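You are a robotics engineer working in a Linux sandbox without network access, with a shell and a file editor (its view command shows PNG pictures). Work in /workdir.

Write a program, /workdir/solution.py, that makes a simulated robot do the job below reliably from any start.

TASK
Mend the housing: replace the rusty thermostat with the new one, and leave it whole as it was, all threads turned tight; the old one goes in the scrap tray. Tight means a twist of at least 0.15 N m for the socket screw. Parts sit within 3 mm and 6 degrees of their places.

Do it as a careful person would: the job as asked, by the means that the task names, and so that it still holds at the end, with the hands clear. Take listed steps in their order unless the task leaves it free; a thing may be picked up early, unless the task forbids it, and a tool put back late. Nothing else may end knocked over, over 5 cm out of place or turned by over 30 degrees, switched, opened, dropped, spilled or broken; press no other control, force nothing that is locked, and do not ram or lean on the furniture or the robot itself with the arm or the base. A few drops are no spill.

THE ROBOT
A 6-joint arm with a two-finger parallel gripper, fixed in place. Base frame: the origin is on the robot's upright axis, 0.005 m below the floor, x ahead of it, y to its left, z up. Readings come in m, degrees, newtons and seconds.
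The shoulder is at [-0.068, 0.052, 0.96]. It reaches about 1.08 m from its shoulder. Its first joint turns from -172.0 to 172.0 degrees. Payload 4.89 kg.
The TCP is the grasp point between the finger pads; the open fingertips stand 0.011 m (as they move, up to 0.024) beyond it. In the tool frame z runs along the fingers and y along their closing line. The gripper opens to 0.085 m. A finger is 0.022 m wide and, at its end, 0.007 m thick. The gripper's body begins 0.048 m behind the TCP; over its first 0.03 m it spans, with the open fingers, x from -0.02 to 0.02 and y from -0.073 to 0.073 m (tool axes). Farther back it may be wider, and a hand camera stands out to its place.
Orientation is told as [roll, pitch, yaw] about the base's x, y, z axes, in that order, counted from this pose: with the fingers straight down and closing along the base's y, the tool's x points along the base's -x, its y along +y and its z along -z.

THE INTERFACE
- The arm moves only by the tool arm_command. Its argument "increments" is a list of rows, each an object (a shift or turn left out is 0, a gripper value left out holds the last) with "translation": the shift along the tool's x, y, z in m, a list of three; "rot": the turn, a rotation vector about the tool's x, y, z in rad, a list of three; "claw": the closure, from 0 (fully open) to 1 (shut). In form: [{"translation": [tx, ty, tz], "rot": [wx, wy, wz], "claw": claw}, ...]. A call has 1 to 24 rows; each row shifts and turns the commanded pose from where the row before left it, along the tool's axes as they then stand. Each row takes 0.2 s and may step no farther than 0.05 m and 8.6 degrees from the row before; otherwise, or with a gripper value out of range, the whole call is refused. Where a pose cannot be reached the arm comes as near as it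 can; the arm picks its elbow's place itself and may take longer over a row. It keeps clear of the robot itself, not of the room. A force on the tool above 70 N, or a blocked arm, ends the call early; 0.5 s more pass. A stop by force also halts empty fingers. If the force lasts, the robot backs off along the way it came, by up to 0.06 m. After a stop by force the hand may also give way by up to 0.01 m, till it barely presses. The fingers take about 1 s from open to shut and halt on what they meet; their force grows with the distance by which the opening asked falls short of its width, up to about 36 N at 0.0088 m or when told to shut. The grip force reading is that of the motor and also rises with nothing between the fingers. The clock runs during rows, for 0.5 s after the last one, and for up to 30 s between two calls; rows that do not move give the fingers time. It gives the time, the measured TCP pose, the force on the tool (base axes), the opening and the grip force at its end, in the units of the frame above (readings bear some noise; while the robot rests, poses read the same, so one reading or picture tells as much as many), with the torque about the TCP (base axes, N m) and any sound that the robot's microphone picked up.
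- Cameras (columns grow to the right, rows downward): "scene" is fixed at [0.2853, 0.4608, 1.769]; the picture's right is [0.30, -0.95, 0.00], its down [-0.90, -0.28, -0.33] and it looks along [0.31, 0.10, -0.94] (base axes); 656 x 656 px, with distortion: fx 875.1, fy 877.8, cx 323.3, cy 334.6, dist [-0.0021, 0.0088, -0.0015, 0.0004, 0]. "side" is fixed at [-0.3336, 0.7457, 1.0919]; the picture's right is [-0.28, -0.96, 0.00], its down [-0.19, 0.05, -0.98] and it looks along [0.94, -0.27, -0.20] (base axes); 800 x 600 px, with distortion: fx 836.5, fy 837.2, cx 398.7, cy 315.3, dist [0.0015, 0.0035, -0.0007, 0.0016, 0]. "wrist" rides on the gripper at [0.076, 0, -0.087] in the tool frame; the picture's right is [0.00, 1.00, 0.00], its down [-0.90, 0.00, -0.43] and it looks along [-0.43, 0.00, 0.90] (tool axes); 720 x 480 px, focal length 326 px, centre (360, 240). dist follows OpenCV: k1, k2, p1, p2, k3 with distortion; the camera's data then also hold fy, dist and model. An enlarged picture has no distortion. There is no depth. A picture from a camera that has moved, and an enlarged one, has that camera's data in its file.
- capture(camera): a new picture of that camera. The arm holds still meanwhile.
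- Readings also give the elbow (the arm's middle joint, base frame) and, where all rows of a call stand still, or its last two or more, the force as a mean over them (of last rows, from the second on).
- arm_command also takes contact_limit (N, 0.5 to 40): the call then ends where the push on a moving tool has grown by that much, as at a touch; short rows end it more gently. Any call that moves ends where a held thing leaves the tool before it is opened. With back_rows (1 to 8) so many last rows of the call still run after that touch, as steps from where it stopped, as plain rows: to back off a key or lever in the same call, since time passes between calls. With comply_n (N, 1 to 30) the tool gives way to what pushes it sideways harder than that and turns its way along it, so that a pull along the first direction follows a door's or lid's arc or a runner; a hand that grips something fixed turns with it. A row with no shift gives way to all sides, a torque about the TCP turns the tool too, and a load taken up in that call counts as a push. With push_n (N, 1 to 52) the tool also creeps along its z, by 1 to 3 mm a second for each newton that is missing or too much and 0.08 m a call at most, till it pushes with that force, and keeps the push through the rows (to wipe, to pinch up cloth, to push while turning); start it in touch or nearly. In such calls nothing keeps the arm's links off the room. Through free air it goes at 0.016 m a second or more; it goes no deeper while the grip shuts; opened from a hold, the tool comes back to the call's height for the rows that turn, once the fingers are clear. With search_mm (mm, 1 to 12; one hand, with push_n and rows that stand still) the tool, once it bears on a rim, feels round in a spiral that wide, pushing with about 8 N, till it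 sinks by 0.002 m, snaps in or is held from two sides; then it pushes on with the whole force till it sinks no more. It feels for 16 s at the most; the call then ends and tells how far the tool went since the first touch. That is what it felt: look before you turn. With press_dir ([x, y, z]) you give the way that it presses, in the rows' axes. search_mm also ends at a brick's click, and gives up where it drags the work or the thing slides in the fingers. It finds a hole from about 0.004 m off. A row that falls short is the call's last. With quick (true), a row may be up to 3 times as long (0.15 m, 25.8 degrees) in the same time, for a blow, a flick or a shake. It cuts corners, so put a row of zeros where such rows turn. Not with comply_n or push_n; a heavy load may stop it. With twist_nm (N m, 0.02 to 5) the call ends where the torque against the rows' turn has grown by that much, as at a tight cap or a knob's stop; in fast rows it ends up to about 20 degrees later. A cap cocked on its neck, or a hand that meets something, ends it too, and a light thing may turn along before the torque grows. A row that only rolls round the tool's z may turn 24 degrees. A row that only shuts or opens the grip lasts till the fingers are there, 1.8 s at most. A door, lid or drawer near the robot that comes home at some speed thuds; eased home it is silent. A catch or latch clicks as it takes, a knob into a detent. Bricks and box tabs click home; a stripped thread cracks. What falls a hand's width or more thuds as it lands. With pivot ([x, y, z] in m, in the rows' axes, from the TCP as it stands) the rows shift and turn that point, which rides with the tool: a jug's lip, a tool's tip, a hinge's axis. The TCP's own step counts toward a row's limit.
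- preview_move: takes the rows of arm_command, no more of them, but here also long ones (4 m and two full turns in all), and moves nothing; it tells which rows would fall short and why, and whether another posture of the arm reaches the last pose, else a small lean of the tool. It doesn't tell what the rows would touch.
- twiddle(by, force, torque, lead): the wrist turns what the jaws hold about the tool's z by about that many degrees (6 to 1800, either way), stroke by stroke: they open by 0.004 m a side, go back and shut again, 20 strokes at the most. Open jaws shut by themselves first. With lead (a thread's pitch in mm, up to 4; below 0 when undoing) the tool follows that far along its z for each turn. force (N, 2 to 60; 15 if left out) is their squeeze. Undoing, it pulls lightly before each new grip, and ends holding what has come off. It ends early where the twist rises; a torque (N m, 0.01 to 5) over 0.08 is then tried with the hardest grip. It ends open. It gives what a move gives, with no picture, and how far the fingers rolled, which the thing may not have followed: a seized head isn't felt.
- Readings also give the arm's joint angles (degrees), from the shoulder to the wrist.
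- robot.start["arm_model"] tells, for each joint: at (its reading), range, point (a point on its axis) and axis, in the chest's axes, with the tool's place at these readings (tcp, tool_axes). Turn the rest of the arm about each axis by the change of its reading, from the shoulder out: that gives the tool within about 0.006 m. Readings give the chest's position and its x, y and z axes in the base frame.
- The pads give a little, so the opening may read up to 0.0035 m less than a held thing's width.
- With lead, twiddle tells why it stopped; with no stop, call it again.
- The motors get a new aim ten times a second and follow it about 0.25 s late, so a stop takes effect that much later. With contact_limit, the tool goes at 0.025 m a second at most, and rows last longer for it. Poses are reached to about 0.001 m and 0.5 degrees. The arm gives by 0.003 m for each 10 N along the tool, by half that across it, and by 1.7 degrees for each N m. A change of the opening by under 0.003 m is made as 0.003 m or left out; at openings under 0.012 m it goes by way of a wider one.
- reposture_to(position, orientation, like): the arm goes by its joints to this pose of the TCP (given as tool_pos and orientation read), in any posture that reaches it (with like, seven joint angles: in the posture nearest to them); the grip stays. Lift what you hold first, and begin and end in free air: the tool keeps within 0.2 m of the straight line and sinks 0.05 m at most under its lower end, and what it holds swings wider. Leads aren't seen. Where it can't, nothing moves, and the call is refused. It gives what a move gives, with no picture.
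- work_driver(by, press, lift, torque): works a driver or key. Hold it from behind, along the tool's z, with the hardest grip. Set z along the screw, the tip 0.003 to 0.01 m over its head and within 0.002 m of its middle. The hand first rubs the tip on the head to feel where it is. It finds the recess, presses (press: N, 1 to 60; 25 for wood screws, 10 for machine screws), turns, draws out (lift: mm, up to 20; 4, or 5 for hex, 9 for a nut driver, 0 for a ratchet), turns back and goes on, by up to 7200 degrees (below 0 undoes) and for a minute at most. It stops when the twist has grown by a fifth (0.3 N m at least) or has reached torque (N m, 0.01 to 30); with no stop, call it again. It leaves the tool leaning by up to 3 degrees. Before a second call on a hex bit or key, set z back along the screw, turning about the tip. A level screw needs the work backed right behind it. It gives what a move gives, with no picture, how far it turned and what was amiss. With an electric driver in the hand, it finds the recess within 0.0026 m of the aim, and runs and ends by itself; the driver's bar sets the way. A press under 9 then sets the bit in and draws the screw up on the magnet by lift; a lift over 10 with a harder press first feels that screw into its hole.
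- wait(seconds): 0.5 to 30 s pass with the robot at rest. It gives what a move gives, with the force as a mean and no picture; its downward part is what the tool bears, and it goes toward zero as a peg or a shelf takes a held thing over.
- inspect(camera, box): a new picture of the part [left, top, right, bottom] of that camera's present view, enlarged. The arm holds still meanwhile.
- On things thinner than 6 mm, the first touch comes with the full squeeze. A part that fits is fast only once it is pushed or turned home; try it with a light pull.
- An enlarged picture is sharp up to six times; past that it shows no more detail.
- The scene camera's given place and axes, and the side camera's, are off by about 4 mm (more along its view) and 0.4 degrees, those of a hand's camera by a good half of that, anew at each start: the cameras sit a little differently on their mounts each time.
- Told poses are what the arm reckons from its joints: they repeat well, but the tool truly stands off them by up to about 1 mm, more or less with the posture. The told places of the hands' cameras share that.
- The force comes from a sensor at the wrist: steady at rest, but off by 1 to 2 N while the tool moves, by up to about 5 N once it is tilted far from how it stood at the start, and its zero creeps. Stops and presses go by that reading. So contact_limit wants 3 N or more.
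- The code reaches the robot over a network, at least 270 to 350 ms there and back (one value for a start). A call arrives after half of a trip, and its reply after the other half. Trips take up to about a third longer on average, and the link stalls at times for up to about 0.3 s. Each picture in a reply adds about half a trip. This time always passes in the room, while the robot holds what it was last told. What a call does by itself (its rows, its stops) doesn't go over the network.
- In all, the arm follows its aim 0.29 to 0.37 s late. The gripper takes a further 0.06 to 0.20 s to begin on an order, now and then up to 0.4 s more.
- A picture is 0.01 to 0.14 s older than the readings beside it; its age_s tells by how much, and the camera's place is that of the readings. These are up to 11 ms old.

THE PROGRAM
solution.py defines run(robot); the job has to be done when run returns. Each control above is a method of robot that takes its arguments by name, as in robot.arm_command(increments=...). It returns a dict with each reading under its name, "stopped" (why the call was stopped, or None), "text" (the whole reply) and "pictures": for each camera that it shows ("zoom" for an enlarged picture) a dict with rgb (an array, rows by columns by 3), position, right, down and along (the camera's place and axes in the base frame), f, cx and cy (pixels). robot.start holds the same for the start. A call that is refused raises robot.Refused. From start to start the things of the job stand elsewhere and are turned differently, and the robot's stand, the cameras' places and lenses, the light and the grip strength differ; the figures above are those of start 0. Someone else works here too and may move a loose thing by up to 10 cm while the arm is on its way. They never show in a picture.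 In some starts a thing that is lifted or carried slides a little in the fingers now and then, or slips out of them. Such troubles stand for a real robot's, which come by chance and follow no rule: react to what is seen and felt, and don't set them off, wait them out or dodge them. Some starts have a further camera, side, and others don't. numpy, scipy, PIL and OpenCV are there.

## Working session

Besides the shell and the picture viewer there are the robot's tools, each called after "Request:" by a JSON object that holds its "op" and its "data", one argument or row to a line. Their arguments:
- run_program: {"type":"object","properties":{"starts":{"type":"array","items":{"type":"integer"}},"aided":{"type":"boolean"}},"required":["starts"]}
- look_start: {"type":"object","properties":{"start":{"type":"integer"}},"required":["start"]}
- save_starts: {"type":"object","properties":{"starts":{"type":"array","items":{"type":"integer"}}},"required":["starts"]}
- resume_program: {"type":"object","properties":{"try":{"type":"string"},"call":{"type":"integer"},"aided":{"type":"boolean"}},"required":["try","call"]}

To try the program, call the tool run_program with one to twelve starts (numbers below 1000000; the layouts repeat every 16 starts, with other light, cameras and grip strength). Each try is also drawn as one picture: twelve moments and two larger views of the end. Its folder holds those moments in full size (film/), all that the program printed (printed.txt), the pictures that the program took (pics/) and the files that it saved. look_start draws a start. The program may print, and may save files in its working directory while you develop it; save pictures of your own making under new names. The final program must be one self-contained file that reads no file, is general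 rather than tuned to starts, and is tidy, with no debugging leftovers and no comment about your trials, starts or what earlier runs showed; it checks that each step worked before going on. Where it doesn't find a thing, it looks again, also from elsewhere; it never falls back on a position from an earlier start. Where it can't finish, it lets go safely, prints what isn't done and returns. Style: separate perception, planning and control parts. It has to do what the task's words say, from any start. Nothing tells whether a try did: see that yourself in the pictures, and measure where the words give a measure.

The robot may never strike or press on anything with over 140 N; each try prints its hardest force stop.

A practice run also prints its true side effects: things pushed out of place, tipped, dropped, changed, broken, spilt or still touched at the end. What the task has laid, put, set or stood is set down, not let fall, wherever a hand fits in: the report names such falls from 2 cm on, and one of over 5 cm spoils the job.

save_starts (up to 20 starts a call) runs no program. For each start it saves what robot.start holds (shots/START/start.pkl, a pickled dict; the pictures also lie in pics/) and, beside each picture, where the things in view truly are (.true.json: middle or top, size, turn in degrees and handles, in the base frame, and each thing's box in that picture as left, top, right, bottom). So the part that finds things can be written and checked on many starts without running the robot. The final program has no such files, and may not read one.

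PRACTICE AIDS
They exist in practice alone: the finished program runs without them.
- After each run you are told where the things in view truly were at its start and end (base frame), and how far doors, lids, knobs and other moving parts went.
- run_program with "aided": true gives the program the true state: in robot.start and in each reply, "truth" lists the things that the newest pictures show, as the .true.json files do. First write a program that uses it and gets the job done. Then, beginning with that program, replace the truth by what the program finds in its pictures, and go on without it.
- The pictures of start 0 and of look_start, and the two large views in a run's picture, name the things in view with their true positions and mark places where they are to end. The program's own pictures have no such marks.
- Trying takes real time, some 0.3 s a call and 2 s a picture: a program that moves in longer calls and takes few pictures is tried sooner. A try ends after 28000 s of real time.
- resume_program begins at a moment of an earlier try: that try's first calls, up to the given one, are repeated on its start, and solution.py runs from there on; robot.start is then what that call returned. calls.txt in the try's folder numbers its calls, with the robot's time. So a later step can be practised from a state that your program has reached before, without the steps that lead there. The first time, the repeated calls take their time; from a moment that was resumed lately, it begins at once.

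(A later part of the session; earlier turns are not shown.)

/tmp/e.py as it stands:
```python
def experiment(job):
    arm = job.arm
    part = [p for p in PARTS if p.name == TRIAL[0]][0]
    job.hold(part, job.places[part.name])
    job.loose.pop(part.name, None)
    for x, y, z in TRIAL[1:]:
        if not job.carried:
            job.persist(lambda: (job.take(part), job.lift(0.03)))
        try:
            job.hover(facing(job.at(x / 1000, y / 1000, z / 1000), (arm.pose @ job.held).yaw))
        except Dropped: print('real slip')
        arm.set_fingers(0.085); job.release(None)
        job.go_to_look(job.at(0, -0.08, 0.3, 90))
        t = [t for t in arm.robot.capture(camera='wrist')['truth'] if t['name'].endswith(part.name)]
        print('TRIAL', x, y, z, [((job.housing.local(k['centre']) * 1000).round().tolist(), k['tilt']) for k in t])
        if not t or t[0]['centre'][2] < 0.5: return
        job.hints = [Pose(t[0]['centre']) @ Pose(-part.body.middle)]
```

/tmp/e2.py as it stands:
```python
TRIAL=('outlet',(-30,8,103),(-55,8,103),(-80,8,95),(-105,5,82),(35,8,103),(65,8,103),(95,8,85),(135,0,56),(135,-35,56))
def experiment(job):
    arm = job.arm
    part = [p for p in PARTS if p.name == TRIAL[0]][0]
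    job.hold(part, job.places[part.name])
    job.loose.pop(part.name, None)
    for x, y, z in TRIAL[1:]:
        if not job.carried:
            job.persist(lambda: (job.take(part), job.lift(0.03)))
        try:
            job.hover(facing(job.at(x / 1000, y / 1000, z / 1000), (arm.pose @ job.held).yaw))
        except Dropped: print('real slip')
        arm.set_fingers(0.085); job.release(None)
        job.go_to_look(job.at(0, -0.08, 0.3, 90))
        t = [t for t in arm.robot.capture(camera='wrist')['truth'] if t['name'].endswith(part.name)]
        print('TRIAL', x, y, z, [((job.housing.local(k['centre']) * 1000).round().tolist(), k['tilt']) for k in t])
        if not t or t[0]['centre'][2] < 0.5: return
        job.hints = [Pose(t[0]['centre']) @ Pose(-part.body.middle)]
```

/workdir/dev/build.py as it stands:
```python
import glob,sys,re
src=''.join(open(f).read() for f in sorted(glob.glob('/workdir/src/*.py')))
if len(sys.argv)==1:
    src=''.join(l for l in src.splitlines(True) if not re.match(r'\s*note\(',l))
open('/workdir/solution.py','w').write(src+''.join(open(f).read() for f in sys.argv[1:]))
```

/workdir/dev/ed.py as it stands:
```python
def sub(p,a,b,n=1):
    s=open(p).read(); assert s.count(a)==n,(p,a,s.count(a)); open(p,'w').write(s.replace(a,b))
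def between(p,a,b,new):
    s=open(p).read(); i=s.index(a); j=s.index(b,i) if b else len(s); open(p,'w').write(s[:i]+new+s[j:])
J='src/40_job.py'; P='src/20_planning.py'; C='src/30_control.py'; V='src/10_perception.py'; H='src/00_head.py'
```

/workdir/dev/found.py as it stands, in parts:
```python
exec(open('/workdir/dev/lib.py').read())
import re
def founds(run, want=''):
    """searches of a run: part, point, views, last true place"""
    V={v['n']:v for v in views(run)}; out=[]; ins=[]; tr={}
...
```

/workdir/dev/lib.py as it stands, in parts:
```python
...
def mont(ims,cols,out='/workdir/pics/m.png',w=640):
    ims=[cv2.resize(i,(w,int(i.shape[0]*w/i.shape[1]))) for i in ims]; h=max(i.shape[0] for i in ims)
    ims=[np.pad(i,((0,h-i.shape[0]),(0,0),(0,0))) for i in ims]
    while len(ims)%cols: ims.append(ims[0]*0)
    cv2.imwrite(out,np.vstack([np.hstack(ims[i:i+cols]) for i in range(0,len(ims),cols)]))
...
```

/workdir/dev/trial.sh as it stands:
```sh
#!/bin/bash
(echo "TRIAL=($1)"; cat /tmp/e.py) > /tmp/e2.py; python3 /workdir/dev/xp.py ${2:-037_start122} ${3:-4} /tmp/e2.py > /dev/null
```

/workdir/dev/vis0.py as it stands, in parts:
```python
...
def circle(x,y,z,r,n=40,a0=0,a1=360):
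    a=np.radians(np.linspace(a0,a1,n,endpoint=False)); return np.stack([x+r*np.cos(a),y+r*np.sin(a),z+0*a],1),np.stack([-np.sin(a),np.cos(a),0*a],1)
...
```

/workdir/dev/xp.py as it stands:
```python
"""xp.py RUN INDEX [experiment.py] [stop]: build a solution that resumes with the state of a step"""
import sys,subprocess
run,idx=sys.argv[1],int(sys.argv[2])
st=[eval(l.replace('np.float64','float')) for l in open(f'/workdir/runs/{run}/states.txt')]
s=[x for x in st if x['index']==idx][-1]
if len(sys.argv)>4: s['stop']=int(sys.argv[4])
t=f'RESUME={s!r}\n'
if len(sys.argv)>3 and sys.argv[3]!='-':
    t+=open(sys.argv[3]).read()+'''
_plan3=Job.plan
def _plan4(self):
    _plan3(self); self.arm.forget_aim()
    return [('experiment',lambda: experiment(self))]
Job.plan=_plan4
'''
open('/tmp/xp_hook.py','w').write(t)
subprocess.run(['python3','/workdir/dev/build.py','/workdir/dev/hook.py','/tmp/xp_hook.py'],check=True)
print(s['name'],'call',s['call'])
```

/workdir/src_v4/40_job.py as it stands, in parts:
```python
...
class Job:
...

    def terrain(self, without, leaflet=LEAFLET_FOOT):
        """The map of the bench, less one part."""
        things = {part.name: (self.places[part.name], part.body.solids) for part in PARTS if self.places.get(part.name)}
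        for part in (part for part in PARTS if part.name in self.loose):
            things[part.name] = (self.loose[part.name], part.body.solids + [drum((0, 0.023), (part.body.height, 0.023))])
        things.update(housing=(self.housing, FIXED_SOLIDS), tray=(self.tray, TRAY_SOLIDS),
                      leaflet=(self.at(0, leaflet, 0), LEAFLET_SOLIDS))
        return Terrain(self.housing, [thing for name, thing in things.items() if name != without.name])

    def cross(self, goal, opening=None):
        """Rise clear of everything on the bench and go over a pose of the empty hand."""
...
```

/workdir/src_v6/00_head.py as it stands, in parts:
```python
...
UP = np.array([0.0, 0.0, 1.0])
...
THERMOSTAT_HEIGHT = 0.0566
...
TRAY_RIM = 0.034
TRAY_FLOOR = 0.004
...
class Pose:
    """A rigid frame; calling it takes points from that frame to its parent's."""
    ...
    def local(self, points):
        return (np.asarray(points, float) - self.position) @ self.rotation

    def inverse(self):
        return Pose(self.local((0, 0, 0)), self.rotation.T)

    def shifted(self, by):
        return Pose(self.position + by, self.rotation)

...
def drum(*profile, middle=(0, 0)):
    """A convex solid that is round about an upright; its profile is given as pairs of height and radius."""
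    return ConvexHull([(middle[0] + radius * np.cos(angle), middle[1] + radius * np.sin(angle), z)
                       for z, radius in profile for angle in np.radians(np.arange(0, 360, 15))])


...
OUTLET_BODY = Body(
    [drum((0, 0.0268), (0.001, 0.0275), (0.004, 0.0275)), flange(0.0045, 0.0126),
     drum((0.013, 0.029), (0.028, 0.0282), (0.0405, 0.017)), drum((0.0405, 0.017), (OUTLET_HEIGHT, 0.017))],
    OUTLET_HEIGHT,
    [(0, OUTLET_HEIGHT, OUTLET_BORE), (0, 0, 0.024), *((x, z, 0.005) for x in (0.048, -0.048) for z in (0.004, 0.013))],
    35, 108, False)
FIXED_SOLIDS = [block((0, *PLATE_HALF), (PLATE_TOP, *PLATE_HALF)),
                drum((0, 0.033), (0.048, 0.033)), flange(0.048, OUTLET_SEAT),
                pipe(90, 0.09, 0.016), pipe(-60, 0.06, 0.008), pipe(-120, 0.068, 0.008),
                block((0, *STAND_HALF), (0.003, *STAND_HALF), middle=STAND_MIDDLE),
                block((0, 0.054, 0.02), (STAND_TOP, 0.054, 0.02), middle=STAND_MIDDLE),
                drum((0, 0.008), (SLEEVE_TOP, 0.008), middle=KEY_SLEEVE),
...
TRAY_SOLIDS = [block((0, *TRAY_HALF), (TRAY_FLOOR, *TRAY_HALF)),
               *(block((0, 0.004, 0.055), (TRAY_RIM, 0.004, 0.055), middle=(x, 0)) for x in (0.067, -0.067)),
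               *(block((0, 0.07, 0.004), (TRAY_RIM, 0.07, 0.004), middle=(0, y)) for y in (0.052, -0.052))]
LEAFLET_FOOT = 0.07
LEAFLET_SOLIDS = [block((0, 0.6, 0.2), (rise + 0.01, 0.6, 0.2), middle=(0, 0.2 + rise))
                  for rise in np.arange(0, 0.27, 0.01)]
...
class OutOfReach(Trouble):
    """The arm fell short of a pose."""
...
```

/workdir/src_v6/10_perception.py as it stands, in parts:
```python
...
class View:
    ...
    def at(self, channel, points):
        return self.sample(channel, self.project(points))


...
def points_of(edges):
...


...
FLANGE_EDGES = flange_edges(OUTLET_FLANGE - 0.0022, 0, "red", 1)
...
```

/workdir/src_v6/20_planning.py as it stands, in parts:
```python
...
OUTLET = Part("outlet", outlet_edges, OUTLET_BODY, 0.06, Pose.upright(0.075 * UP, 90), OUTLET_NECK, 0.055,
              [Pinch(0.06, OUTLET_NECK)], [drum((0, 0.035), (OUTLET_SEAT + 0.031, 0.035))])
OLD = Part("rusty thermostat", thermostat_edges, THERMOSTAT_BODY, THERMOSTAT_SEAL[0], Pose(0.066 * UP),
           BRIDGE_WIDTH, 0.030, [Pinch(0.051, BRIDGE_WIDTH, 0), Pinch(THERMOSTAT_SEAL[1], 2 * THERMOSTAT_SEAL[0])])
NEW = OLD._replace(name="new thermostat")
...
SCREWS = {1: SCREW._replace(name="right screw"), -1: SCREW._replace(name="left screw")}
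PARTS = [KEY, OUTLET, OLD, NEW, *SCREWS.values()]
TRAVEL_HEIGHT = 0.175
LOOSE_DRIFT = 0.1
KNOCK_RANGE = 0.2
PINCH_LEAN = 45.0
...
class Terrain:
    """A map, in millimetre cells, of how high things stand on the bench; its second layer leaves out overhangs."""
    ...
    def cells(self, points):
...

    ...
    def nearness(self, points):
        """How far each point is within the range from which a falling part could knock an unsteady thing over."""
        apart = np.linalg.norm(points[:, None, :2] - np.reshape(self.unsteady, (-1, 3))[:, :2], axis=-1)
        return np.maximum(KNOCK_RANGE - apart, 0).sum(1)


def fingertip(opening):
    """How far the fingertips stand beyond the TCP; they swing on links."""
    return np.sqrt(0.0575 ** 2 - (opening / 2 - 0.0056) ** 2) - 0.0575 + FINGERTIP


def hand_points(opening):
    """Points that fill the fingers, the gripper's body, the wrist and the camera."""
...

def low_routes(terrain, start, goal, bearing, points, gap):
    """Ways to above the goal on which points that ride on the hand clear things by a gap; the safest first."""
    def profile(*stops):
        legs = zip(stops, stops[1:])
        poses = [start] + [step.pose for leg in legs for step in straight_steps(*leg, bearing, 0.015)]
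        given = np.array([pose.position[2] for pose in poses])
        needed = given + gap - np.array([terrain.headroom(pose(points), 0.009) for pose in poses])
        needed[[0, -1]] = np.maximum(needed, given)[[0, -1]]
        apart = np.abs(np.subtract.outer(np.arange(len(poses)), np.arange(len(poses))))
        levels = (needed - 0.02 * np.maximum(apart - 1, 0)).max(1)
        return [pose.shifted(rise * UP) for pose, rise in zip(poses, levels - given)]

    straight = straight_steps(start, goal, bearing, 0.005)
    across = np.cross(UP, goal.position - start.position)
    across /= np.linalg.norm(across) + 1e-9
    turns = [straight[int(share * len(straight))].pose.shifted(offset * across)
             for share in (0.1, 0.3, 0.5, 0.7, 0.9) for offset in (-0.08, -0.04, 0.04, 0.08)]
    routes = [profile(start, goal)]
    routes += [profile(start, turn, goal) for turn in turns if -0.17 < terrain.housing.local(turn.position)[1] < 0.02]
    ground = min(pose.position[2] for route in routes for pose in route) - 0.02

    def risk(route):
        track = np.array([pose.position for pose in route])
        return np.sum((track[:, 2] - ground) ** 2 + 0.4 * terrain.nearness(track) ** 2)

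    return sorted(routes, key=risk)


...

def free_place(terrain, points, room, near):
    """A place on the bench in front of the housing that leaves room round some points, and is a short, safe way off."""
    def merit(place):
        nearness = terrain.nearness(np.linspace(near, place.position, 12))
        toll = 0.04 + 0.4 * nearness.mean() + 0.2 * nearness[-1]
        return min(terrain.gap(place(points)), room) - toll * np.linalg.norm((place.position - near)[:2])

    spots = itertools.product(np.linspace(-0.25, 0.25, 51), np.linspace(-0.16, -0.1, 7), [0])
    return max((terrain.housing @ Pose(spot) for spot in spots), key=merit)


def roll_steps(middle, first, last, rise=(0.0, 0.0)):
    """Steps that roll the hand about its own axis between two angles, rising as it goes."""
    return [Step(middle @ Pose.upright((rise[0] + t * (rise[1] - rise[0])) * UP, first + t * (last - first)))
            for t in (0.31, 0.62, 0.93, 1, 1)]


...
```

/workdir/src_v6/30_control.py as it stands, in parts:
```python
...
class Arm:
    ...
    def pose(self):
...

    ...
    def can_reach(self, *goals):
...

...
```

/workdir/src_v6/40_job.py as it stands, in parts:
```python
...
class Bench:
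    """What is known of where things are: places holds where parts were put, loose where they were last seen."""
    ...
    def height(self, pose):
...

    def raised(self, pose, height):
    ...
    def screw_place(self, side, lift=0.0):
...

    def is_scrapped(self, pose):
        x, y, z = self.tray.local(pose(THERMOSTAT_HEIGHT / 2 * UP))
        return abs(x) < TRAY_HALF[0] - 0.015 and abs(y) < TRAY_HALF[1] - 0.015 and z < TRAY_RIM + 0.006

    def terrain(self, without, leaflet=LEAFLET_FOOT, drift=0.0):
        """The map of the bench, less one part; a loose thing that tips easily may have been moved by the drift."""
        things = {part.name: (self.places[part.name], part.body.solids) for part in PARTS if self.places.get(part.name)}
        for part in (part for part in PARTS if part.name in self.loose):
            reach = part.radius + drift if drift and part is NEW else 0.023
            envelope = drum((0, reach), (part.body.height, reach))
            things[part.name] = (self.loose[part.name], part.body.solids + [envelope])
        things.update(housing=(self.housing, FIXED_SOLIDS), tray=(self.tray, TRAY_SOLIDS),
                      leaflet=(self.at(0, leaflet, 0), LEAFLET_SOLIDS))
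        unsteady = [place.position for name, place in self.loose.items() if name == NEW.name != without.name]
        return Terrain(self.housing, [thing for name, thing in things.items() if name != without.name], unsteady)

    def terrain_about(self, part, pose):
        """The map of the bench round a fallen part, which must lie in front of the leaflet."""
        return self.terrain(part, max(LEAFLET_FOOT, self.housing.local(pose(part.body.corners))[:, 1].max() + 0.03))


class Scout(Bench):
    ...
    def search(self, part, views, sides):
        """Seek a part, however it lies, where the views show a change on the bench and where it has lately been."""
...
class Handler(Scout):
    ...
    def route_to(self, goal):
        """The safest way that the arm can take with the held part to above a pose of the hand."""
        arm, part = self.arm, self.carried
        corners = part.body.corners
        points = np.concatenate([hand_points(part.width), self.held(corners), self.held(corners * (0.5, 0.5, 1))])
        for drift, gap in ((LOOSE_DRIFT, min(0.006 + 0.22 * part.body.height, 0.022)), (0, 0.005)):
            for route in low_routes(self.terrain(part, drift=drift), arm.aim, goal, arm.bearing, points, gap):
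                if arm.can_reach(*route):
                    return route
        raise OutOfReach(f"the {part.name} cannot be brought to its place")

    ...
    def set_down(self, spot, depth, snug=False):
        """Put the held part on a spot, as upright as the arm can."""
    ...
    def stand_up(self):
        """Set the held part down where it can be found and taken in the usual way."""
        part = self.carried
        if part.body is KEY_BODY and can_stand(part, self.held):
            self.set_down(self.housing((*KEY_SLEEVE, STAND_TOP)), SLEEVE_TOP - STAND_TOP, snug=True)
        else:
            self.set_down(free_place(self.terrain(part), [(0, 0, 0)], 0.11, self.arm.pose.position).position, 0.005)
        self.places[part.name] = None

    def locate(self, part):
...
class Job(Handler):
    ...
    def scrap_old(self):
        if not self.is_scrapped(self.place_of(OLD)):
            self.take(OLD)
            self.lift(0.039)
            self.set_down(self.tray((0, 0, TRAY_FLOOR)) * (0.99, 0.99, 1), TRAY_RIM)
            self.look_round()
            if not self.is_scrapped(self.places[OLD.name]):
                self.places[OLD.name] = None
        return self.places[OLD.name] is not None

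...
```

```bash
cd /workdir && python3 - <<'E'
exec(open('dev/ed.py').read())
between(J,'    def terrain(self, without','    def terrain_about','''    def terrain(self, without, leaflet=LEAFLET_FOOT):
        """The map of the bench, less one part."""
        places = {**self.places, **self.loose, without.name: None}
        things = [(places[part.name], part.body.solids) for part in PARTS if places.get(part.name)]
        things += [(self.housing, FIXED_SOLIDS), (self.tray, TRAY_SOLIDS), (self.at(0, leaflet, 0), LEAFLET_SOLIDS)]
        unsteady = [places[NEW.name]] if NEW.name in self.loose and places[NEW.name] else []
        things += [(place, [drum((0, 0.023), (THERMOSTAT_HEIGHT, 0.023))]) for place in unsteady]
        return Terrain(self.housing, things, [place.position for place in unsteady])

''')
between(J,'        for drift, gap in','        raise OutOfReach(f"the {part.name} cannot be brought','''        terrain = self.terrain(part)
        for gap in (min(0.006 + 0.22 * part.body.height, 0.022), 0.005):
            for route in low_routes(terrain, arm.aim, goal, arm.bearing, points, gap):
                if arm.can_reach(*route):
                    return route
''')
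sub(P,"LOOSE_DRIFT = 0.1\n","")
between(P,'def free_place','def roll_steps','''def free_place(terrain, points, room, near):
    """A place on the bench, back from its edge, that leaves room round some points and is a short, safe way off."""
    def merit(spot):
        place = terrain.housing @ Pose(spot)
        nearness = terrain.nearness(np.linspace(near, place.position, 12))
        toll = (0.04 + 0.4 * nearness.mean() + 0.2 * nearness[-1]) * np.linalg.norm((place.position - near)[:2])
        return min(terrain.gap(place(points)), room) + 0.3 * spot[1] - toll

    spots = itertools.product(np.linspace(-0.3, 0.3, 61), np.linspace(-0.14, -0.08, 7), [0])
    return terrain.housing @ Pose(max(spots, key=merit))


''')
sub(J,'''        """Set the held part down where it can be found and taken in the usual way."""
''','''        """Set the held part down where it belongs, or else where it can be found and taken in the usual way."""
''')
sub(J,'''        else:
            self.set_down(free_place(self.terrain(part), [(0, 0, 0)], 0.11, self.arm.pose.position).position, 0.005)
''','''        elif part.name == OLD.name:
            self.set_down(self.tray_floor(), TRAY_RIM)
        else:
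            place = free_place(self.terrain(part), [(0, 0, 0)], 0.06 + part.radius / 2, self.arm.pose.position)
            self.set_down(place.position, 0.005)
''')
sub(J,"self.set_down(self.tray((0, 0, TRAY_FLOOR)) * (0.99, 0.99, 1), TRAY_RIM)","self.set_down(self.tray_floor(), TRAY_RIM)")
sub(J,'''    def is_scrapped(self''','''    def tray_floor(self):
        """The middle of the tray's floor, drawn a little toward the robot to spare reach."""
        return self.tray((0, 0, TRAY_FLOOR)) * (0.99, 0.99, 1)

    def is_scrapped(self''')
E
cat > /tmp/c.py <<'E'
exec(open('/workdir/dev/lib.py').read())
def dec(v):
    if isinstance(v, tuple) and v and v[0] == 'POSE': return Pose(v[1], v[2])
    if isinstance(v, dict): return {k: dec(x) for k, x in v.items()}
    return v
for r in sorted(glob.glob('/workdir/runs/035_*'))+['/workdir/runs/037_start%d'%i for i in (122,123,124,125)]:
    st=[eval(l.replace('np.float64','float')) for l in open(r+'/states.txt')]
    b=Bench()
    for k,v in st[4]['job'].items(): setattr(b,k,dec(v))
    T=b.terrain(OUTLET); p=free_place(T,points_of(FLANGE_EDGES),0.035,b.housing.position); L=lambda q:(b.housing.local(q.position)[:2]*1000).round()
    out=[r[-3:],'new',L(b.loose[NEW.name]),'outlet',L(p),round(float(T.gap(p(points_of(FLANGE_EDGES))))*1000)]
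    for part in (SCREWS[1],OUTLET):
      for near in ((0.1,-0.03,0),(-0.08,-0.08,0)):
        T=b.terrain(part); p=free_place(T,[(0,0,0)],0.06+part.radius/2,b.housing(near)); out+=[L(p),round(float(T.gap(p([(0,0,0)])))*1000)]
    print(*out)
E
python3 /tmp/c.py
```

```text
Traceback (most recent call last):
  File "/tmp/c.py", line 11, in <module>
    out=[r[-3:],'new',L(b.loose[NEW.name]),'outlet',L(p),round(float(T.gap(p(points_of(FLANGE_EDGES))))*1000)]
                        ~~~~~~~^^^^^^^^^^
KeyError: 'new thermostat'
```

```bash
cd /workdir && python3 - <<'E'
s=open('/tmp/c.py').read()
s=s.replace("    T=b.terrain(OUTLET)","""    import re
    m=re.search(r'\\* new thermostat \\[(.*?)\\]',open(r+'/log.txt').read()); b.loose={NEW.name:b.raised(Pose(np.array(m[1].split(),float)/1000),0)}
    T=b.terrain(OUTLET)""",1)
open('/tmp/c.py','w').write(s)
E
python3 /tmp/c.py
```

```text
110 new [-28. -98.] outlet [290. -80.] 37 [150. -90.] 65 [170. -90.] 65 [300. -90.] 89 [300. -90.] 89
111 new [ 174. -125.] outlet [ -30. -140.] 39 [280. -80.] 69 [ -70. -130.] 65 [300. -90.] 89 [ -60. -140.] 75
112 new [117. -72.] outlet [300. -80.] 42 [280. -80.] 69 [ -70. -130.] 65 [300. -90.] 89 [300. -90.] 89
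113 new [ -60. -131.] outlet [290. -80.] 37 [150. -90.] 65 [150. -90.] 65 [300. -90.] 89 [300. -90.] 89
114 new [ -10. -115.] outlet [290. -80.] 37 [150. -90.] 65 [-140. -100.] 65 [300. -90.] 89 [-150. -130.] 91
115 new [ 66. -87.] outlet [290. -80.] 37 [160. -90.] 65 [ -40. -130.] 65 [300. -90.] 89 [300. -90.] 89
116 new [  50. -100.] outlet [290. -80.] 37 [150. -90.] 65 [-120. -120.] 63 [300. -90.] 89 [-110. -140.] 80
117 new [  1. -92.] outlet [-290.  -80.] 39 [150. -90.] 65 [-150.  -80.] 61 [300. -90.] 89 [-300.  -80.] 89
118 new [ 129. -108.] outlet [-300. -100.] 35 [280. -80.] 69 [-130. -110.] 63 [300. -90.] 89 [-300. -120.] 90
119 new [-146.  -67.] outlet [290. -80.] 37 [150. -90.] 65 [150. -90.] 65 [300. -90.] 89 [-260.  -80.] 88
120 new [ -22. -115.] outlet [290. -80.] 37 [150. -90.] 65 [-110. -130.] 63 [300. -90.] 89 [300. -90.] 89
121 new [ 98. -99.] outlet [-150. -110.] 35 [280. -80.] 69 [-140. -100.] 65 [300. -90.] 89 [-150. -130.] 91
122 new [ 158. -111.] outlet [ -30. -140.] 35 [280. -80.] 69 [ -30. -130.] 65 [300. -90.] 89 [ -30. -140.] 75
123 new [  59. -136.] outlet [290. -80.] 37 [150. -90.] 65 [-130. -110.] 63 [300. -90.] 89 [-120. -140.] 82
124 new [ 196. -127.] outlet [   0. -140.] 39 [280. -80.] 67 [-300.  -80.] 60 [300. -80.] 82 [ -20. -140.] 75
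125 new [ 29. -94.] outlet [290. -80.] 37 [150. -90.] 65 [ -90. -130.] 66 [300. -90.] 89 [300. -90.] 89
```

```bash
cd /workdir && python3 - <<'E'
exec(open('dev/ed.py').read())
sub(P,"toll = (0.04 +","toll = (0.07 +")
sub(P,"+ 0.3 * spot[1]","+ 0.2 * spot[1]")
sub(P,"np.linspace(-0.3, 0.3, 61), np.linspace(-0.14","np.linspace(-0.25, 0.25, 51), np.linspace(-0.14")
E
python3 /tmp/c.py
```

```text
110 new [-28. -98.] outlet [ 170. -100.] 39 [150. -90.] 65 [-100. -110.] 46 [ 160. -120.] 93 [ 160. -120.] 93
111 new [ 174. -125.] outlet [ -30. -140.] 39 [  70. -130.] 65 [ -70. -130.] 65 [  50. -140.] 75 [ -60. -140.] 75
112 new [117. -72.] outlet [ -70. -140.] 35 [210. -90.] 65 [ -70. -130.] 65 [ 230. -120.] 94 [ -60. -140.] 75
113 new [ -60. -131.] outlet [ 170. -100.] 39 [150. -90.] 65 [150. -90.] 65 [ 160. -120.] 93 [ 160. -120.] 93
114 new [ -10. -115.] outlet [ 170. -100.] 39 [150. -90.] 65 [-140. -100.] 65 [ 160. -120.] 93 [-150. -130.] 91
115 new [ 66. -87.] outlet [ 190. -100.] 38 [160. -90.] 65 [ -40. -130.] 65 [ 180. -120.] 92 [ -30. -140.] 75
116 new [  50. -100.] outlet [ 180. -100.] 39 [150. -90.] 65 [-120. -120.] 63 [ 170. -120.] 95 [-110. -140.] 80
117 new [  1. -92.] outlet [-170. -100.] 39 [150. -90.] 65 [-150.  -90.] 70 [ 160. -120.] 93 [-160. -120.] 93
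118 new [ 129. -108.] outlet [-130. -120.] 34 [220. -90.] 65 [-130. -110.] 63 [ 250. -120.] 95 [-130. -140.] 87
119 new [-146.  -67.] outlet [ 170. -100.] 39 [150. -90.] 65 [ -70. -130.] 65 [ 160. -120.] 93 [ 160. -120.] 93
120 new [ -22. -115.] outlet [ 170. -100.] 39 [150. -90.] 65 [-110. -130.] 63 [ 160. -120.] 93 [ 160. -120.] 93
121 new [ 98. -99.] outlet [-150. -110.] 35 [190. -90.] 65 [-140. -100.] 65 [ 220. -120.] 95 [-150. -130.] 91
122 new [ 158. -111.] outlet [ -30. -140.] 35 [  70. -130.] 64 [ -30. -130.] 65 [  60. -140.] 75 [ -30. -140.] 75
123 new [  59. -136.] outlet [-120. -130.] 36 [150. -90.] 65 [-130. -110.] 63 [ 180. -120.] 95 [-120. -140.] 82
124 new [ 196. -127.] outlet [   0. -140.] 39 [  60. -130.] 65 [ -30. -130.] 65 [  90. -140.] 76 [ -20. -140.] 75
125 new [ 29. -94.] outlet [ 170. -100.] 39 [150. -90.] 65 [ -90. -130.] 66 [ 160. -120.] 93 [ -80. -140.] 75
```

```bash
cd /workdir && python3 - <<'E'
exec(open('dev/ed.py').read())
sub(P,'''        return np.sum((track[:, 2] - ground) ** 2 + 0.4 * terrain.nearness(track) ** 2)
''','''        return np.sum((track[:, 2] - ground) ** 2 + 0.4 * terrain.nearness(track) ** 2
                      + 100 * gap ** 2 * terrain.forwardness(track))
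''')
sub(P,'''        return np.maximum(KNOCK_RANGE - apart, 0).sum(1)
''','''        return np.maximum(KNOCK_RANGE - apart, 0).sum(1)

    def forwardness(self, points):
        """How surely a part that fell from each point would glance off the housing toward the bench's edge."""
        x, y, _ = self.housing.local(points).T
        return np.clip(-y / (np.hypot(x, y) + 0.005) * 2, 0, 1) * (np.hypot(0.7 * x, y) < 0.075)
''')
E
cat > /tmp/d.py <<'E'
exec(open('/workdir/dev/lib.py').read())
import re
def dec(v):
    if isinstance(v, tuple) and v and v[0] == 'POSE': return Pose(v[1], v[2])
    if isinstance(v, dict): return {k: dec(x) for k, x in v.items()}
    return v
ims=[]
for r in sorted(glob.glob('/workdir/runs/035_*'))+['/workdir/runs/037_start%d'%i for i in (122,123,124,125)]:
    st=[eval(l.replace('np.float64','float')) for l in open(r+'/states.txt')]
    b=Bench()
    for k,v in st[4]['job'].items(): setattr(b,k,dec(v))
    m=re.search(r'\* new thermostat \[(.*?)\]',open(r+'/log.txt').read()); new=b.raised(Pose(np.array(m[1].split(),float)/1000,b.housing.rotation),0); b.loose={NEW.name:new}
    T=b.terrain(OUTLET); p=free_place(T,points_of(FLANGE_EDGES),0.035,b.housing.position)
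    im=cv2.cvtColor(np.clip(np.sqrt(T.tops[0][...,0]/0.13)*200,0,200).astype(np.uint8),cv2.COLOR_GRAY2BGR)
    def show(part,a,z,col):
        held=part.grip.inverse(); c=part.body.corners; T=b.terrain(part)
        pts=np.concatenate([hand_points(part.width),held(c),held(c*(0.5,0.5,1))])
        ro=low_routes(T,a@part.grip,z@part.grip,b.housing.yaw+90,pts,min(0.006+0.22*part.body.height,0.022))[0]
        for q in ro: cv2.circle(im,tuple(T.cells(q.position[None])[0]),int(1+60*b.height(q@held)),col,1)
    show(SCREWS[-1],b.screw_place(-1,0.025),b.at(0.147,0.015,0.025),(255,255,0))
    show(OUTLET,b.at(0,0,0.082),p.shifted(0.015*UP),(0,255,0))
    b.places[OUTLET.name]=b.loose[OUTLET.name]=p
    show(OLD,b.at(0,0,0.063),Pose(b.tray_floor()+0.041*UP,b.housing.rotation),(0,100,255))
    b.places[OLD.name]=None
    show(NEW,new.shifted(0.01*UP),b.at(0,0,0.07),(255,0,255))
    ims.append(im[200:490,300:900][::-1])
mont(ims,4,w=460)
E
python3 /tmp/d.py
```

```text
(no output)
```

View /workdir/pics/m.png

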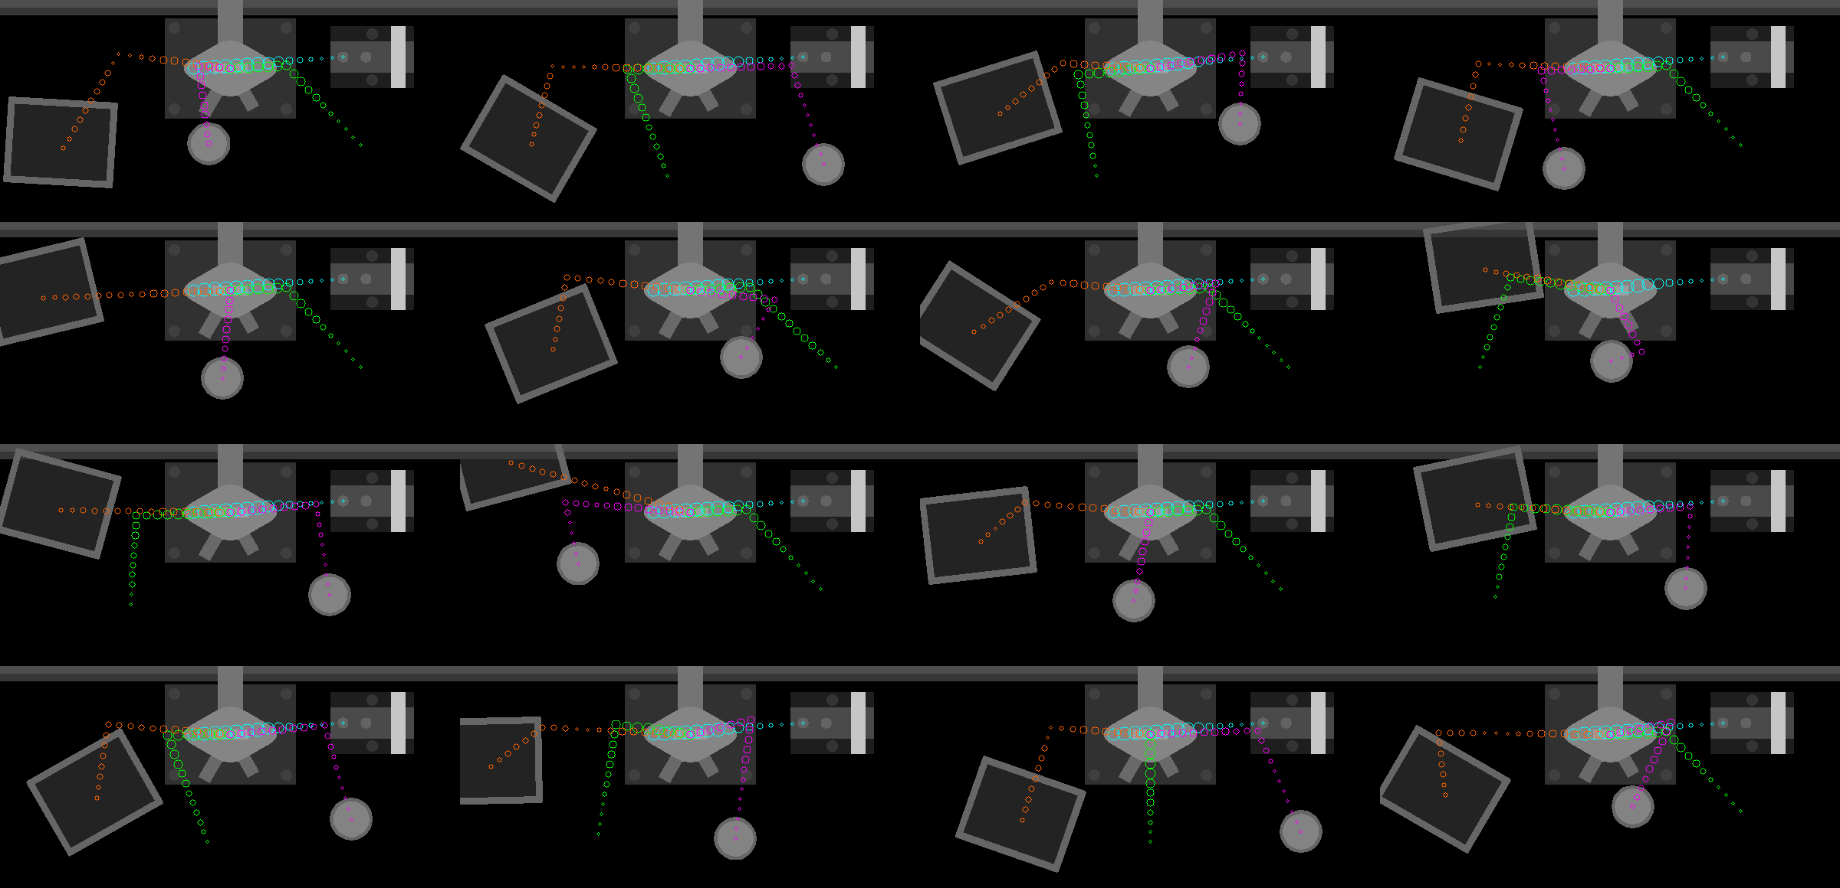

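```bash
cd /workdir && python3 - <<'E'
exec(open('dev/ed.py').read())
sub(P,'''def low_routes(terrain, start, goal, bearing, points, gap):
    """Ways to above the goal on which points that ride on the hand clear things by a gap; the safest first."""
''','''def low_routes(terrain, start, goal, bearing, points, gap, tumbles):
    """Ways to above the goal on which points that ride on the hand clear things by a gap; the safest first.

    A part that tumbles far when it falls is kept from passing over the front of the housing.
    """
''')
sub(P,"+ 100 * gap ** 2 * terrain.forwardness(track))","+ 0.04 * tumbles * terrain.forwardness(track))")
sub(J,"arm.bearing, points, gap):","arm.bearing, points, gap, part.body is OUTLET_BODY):")
E
sed -i 's/0.022))\[0\]/0.022),part is OUTLET)[0]/' /tmp/d.py && python3 /tmp/d.py; head -3 /tmp/e.py; dev/trial.sh "'outlet',(-75,-15,95),(90,-15,88),(110,-35,70),(-65,-45,85),(40,2,103),(-55,-70,65),(-35,0,103),(20,1,103)"
```

```text
def experiment(job):
    arm = job.arm
    part = [p for p in PARTS if p.name == TRIAL[0]][0]
```

View /workdir/pics/m.png

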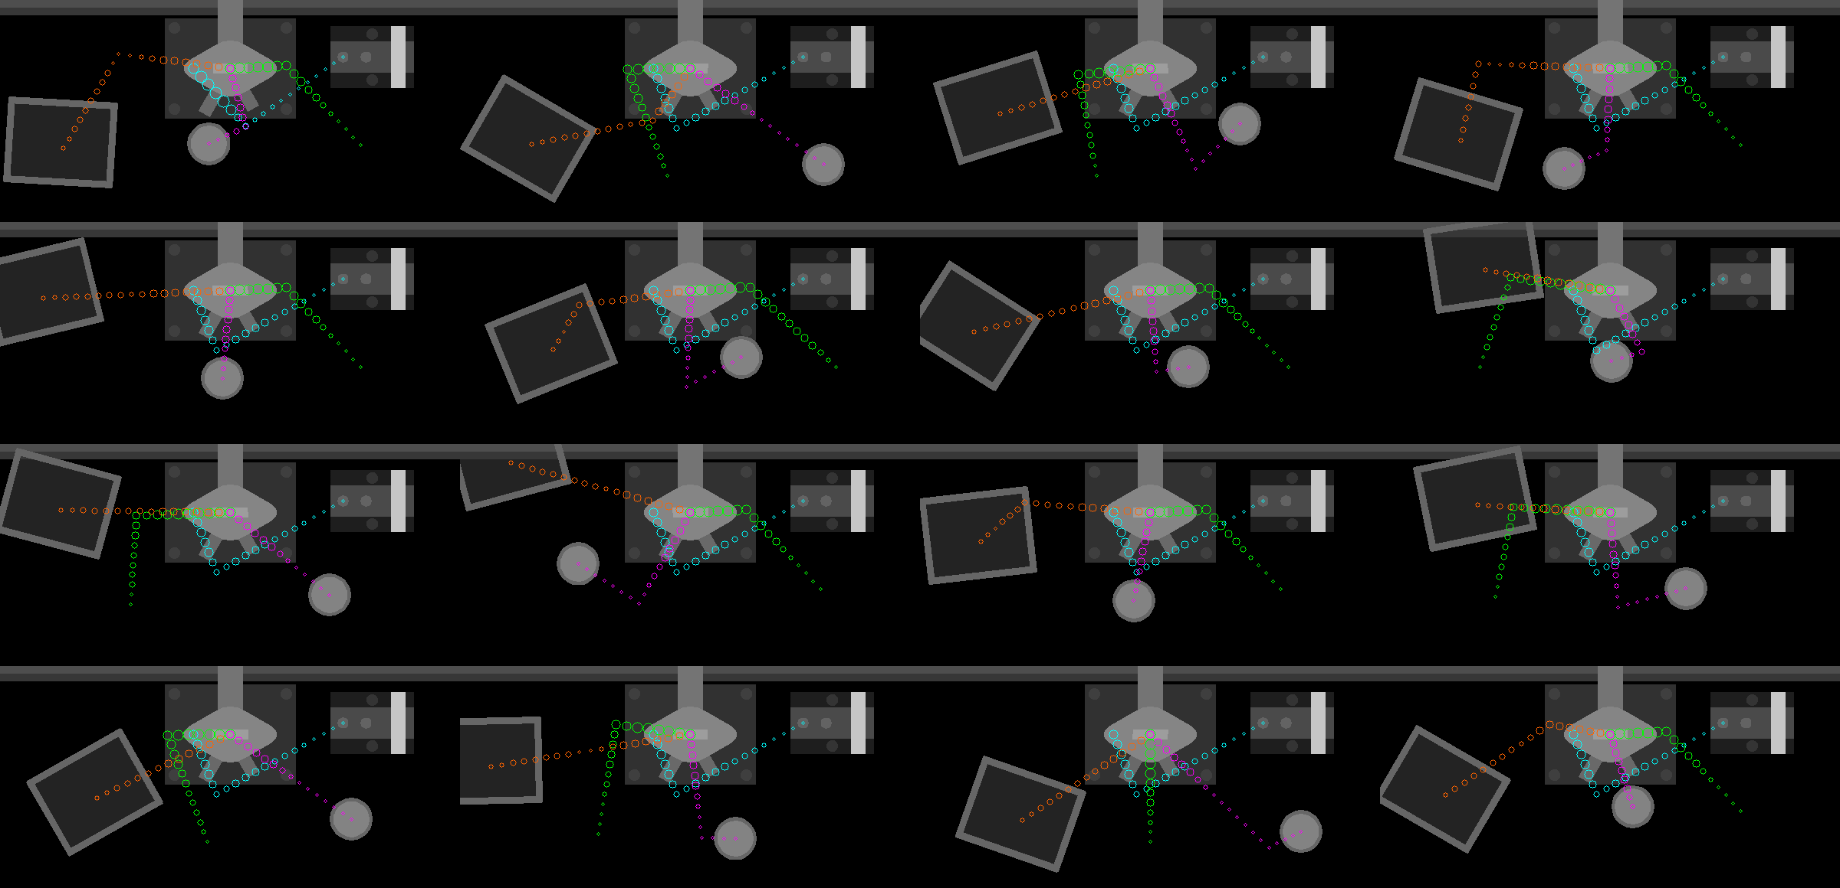

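Request:
{"op": "resume_program", "data": {
  "try": "runs/037_start122",
  "call": 227,
  "aided": true
}}

```text
start 122: the program ran to its end; ended at 2093 s after 865 calls; force stops 0; side effects: none; picture: runs/043_start122/film.png
truly, at the start (base frame, m): new thermostat middle [0.521, 0.447, 0.772], turned 52.0 degrees; water outlet middle [0.474, 0.634, 0.838], turned -41.0 degrees; socket screw middle [0.438, 0.665, 0.809], turned -41.0 degrees; socket screw middle [0.51, 0.602, 0.809], turned -41.0 degrees; rusty thermostat middle [0.474, 0.634, 0.796], turned -41.0 degrees; scrap top [0.293, 0.691, 0.748], turned -12.0 degrees; scrap tray middle [0.293, 0.691, 0.761], turned -12.0 degrees
truly, at the end (base frame, m): new thermostat middle [0.509, 0.433, 0.772], turned 52.0 degrees; water outlet middle [0.581, 0.613, 0.784], turned -132.0 degrees; socket screw middle [0.595, 0.549, 0.762], turned -54.0 degrees; socket screw middle [0.618, 0.529, 0.762], turned 178.0 degrees; rusty thermostat middle [0.475, 0.633, 0.796], turned -41.0 degrees; scrap top [0.286, 0.694, 0.748], turned -11.0 degrees; hex key middle [0.651, 0.502, 0.817], turned 49.0 degrees; scrap tray middle [0.286, 0.694, 0.761], turned -11.0 degrees; leaflet middle [0.655, 0.786, 0.876], turned -32.0 degrees
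TRIAL -75 -15 95 [([-78.0, -40.0, 44.0], 0)]
TRIAL 90 -15 88 [([134.0, -68.0, 39.0], 8)]
TRIAL 110 -35 70 [([105.0, -35.0, 42.0], 17)]
TRIAL -65 -45 85 [([-21.0, -109.0, 37.0], 3)]
TRIAL 40 2 103 [([106.0, 96.0, 27.0], 108)]
TRIAL -55 -70 65 [([-62.0, -113.0, 36.0], 0)]
TRIAL -35 0 103 [([-45.0, -3.0, 105.0], 22)]
TRIAL 20 1 103 [([94.0, 54.0, 40.0], 12)]
Done.
```

```bash
cd /workdir && python3 dev/build.py && wc solution.py && grep -n 'note(' solution.py | head; awk 'length>120' solution.py | head; python3 -m pyflakes solution.py 2>&1 | head; ls; ls src dev
```

```text
 1872 10256 89970 solution.py
python3.13: No module named pyflakes
dev
pics
runs
shots
solution.py
src
src_v2
src_v3
src_v4
src_v5
src_v6
start0
dev:
base.py
build.py
calib.pkl
ed.py
found.py
geom.py
geom2.py
geom3.py
hook.py
lib.py
mont.py
odd.sh
rec.sh
sec.sh
showfall.py
sum.sh
t1.py
t2.py
t_chg.py
t_fall.py
t_feas.py
t_land.py
t_out.py
t_out2.py
t_out3.py
t_views.py
trial.sh
vis0.py
x_drops.py
x_fallen.py
x_fumble.py
x_lean.py
x_limit.py
x_screws.py
x_seat.py
x_track.py
x_wring.py
xp.py

src:
00_head.py
10_perception.py
20_planning.py
30_control.py
40_job.py
```

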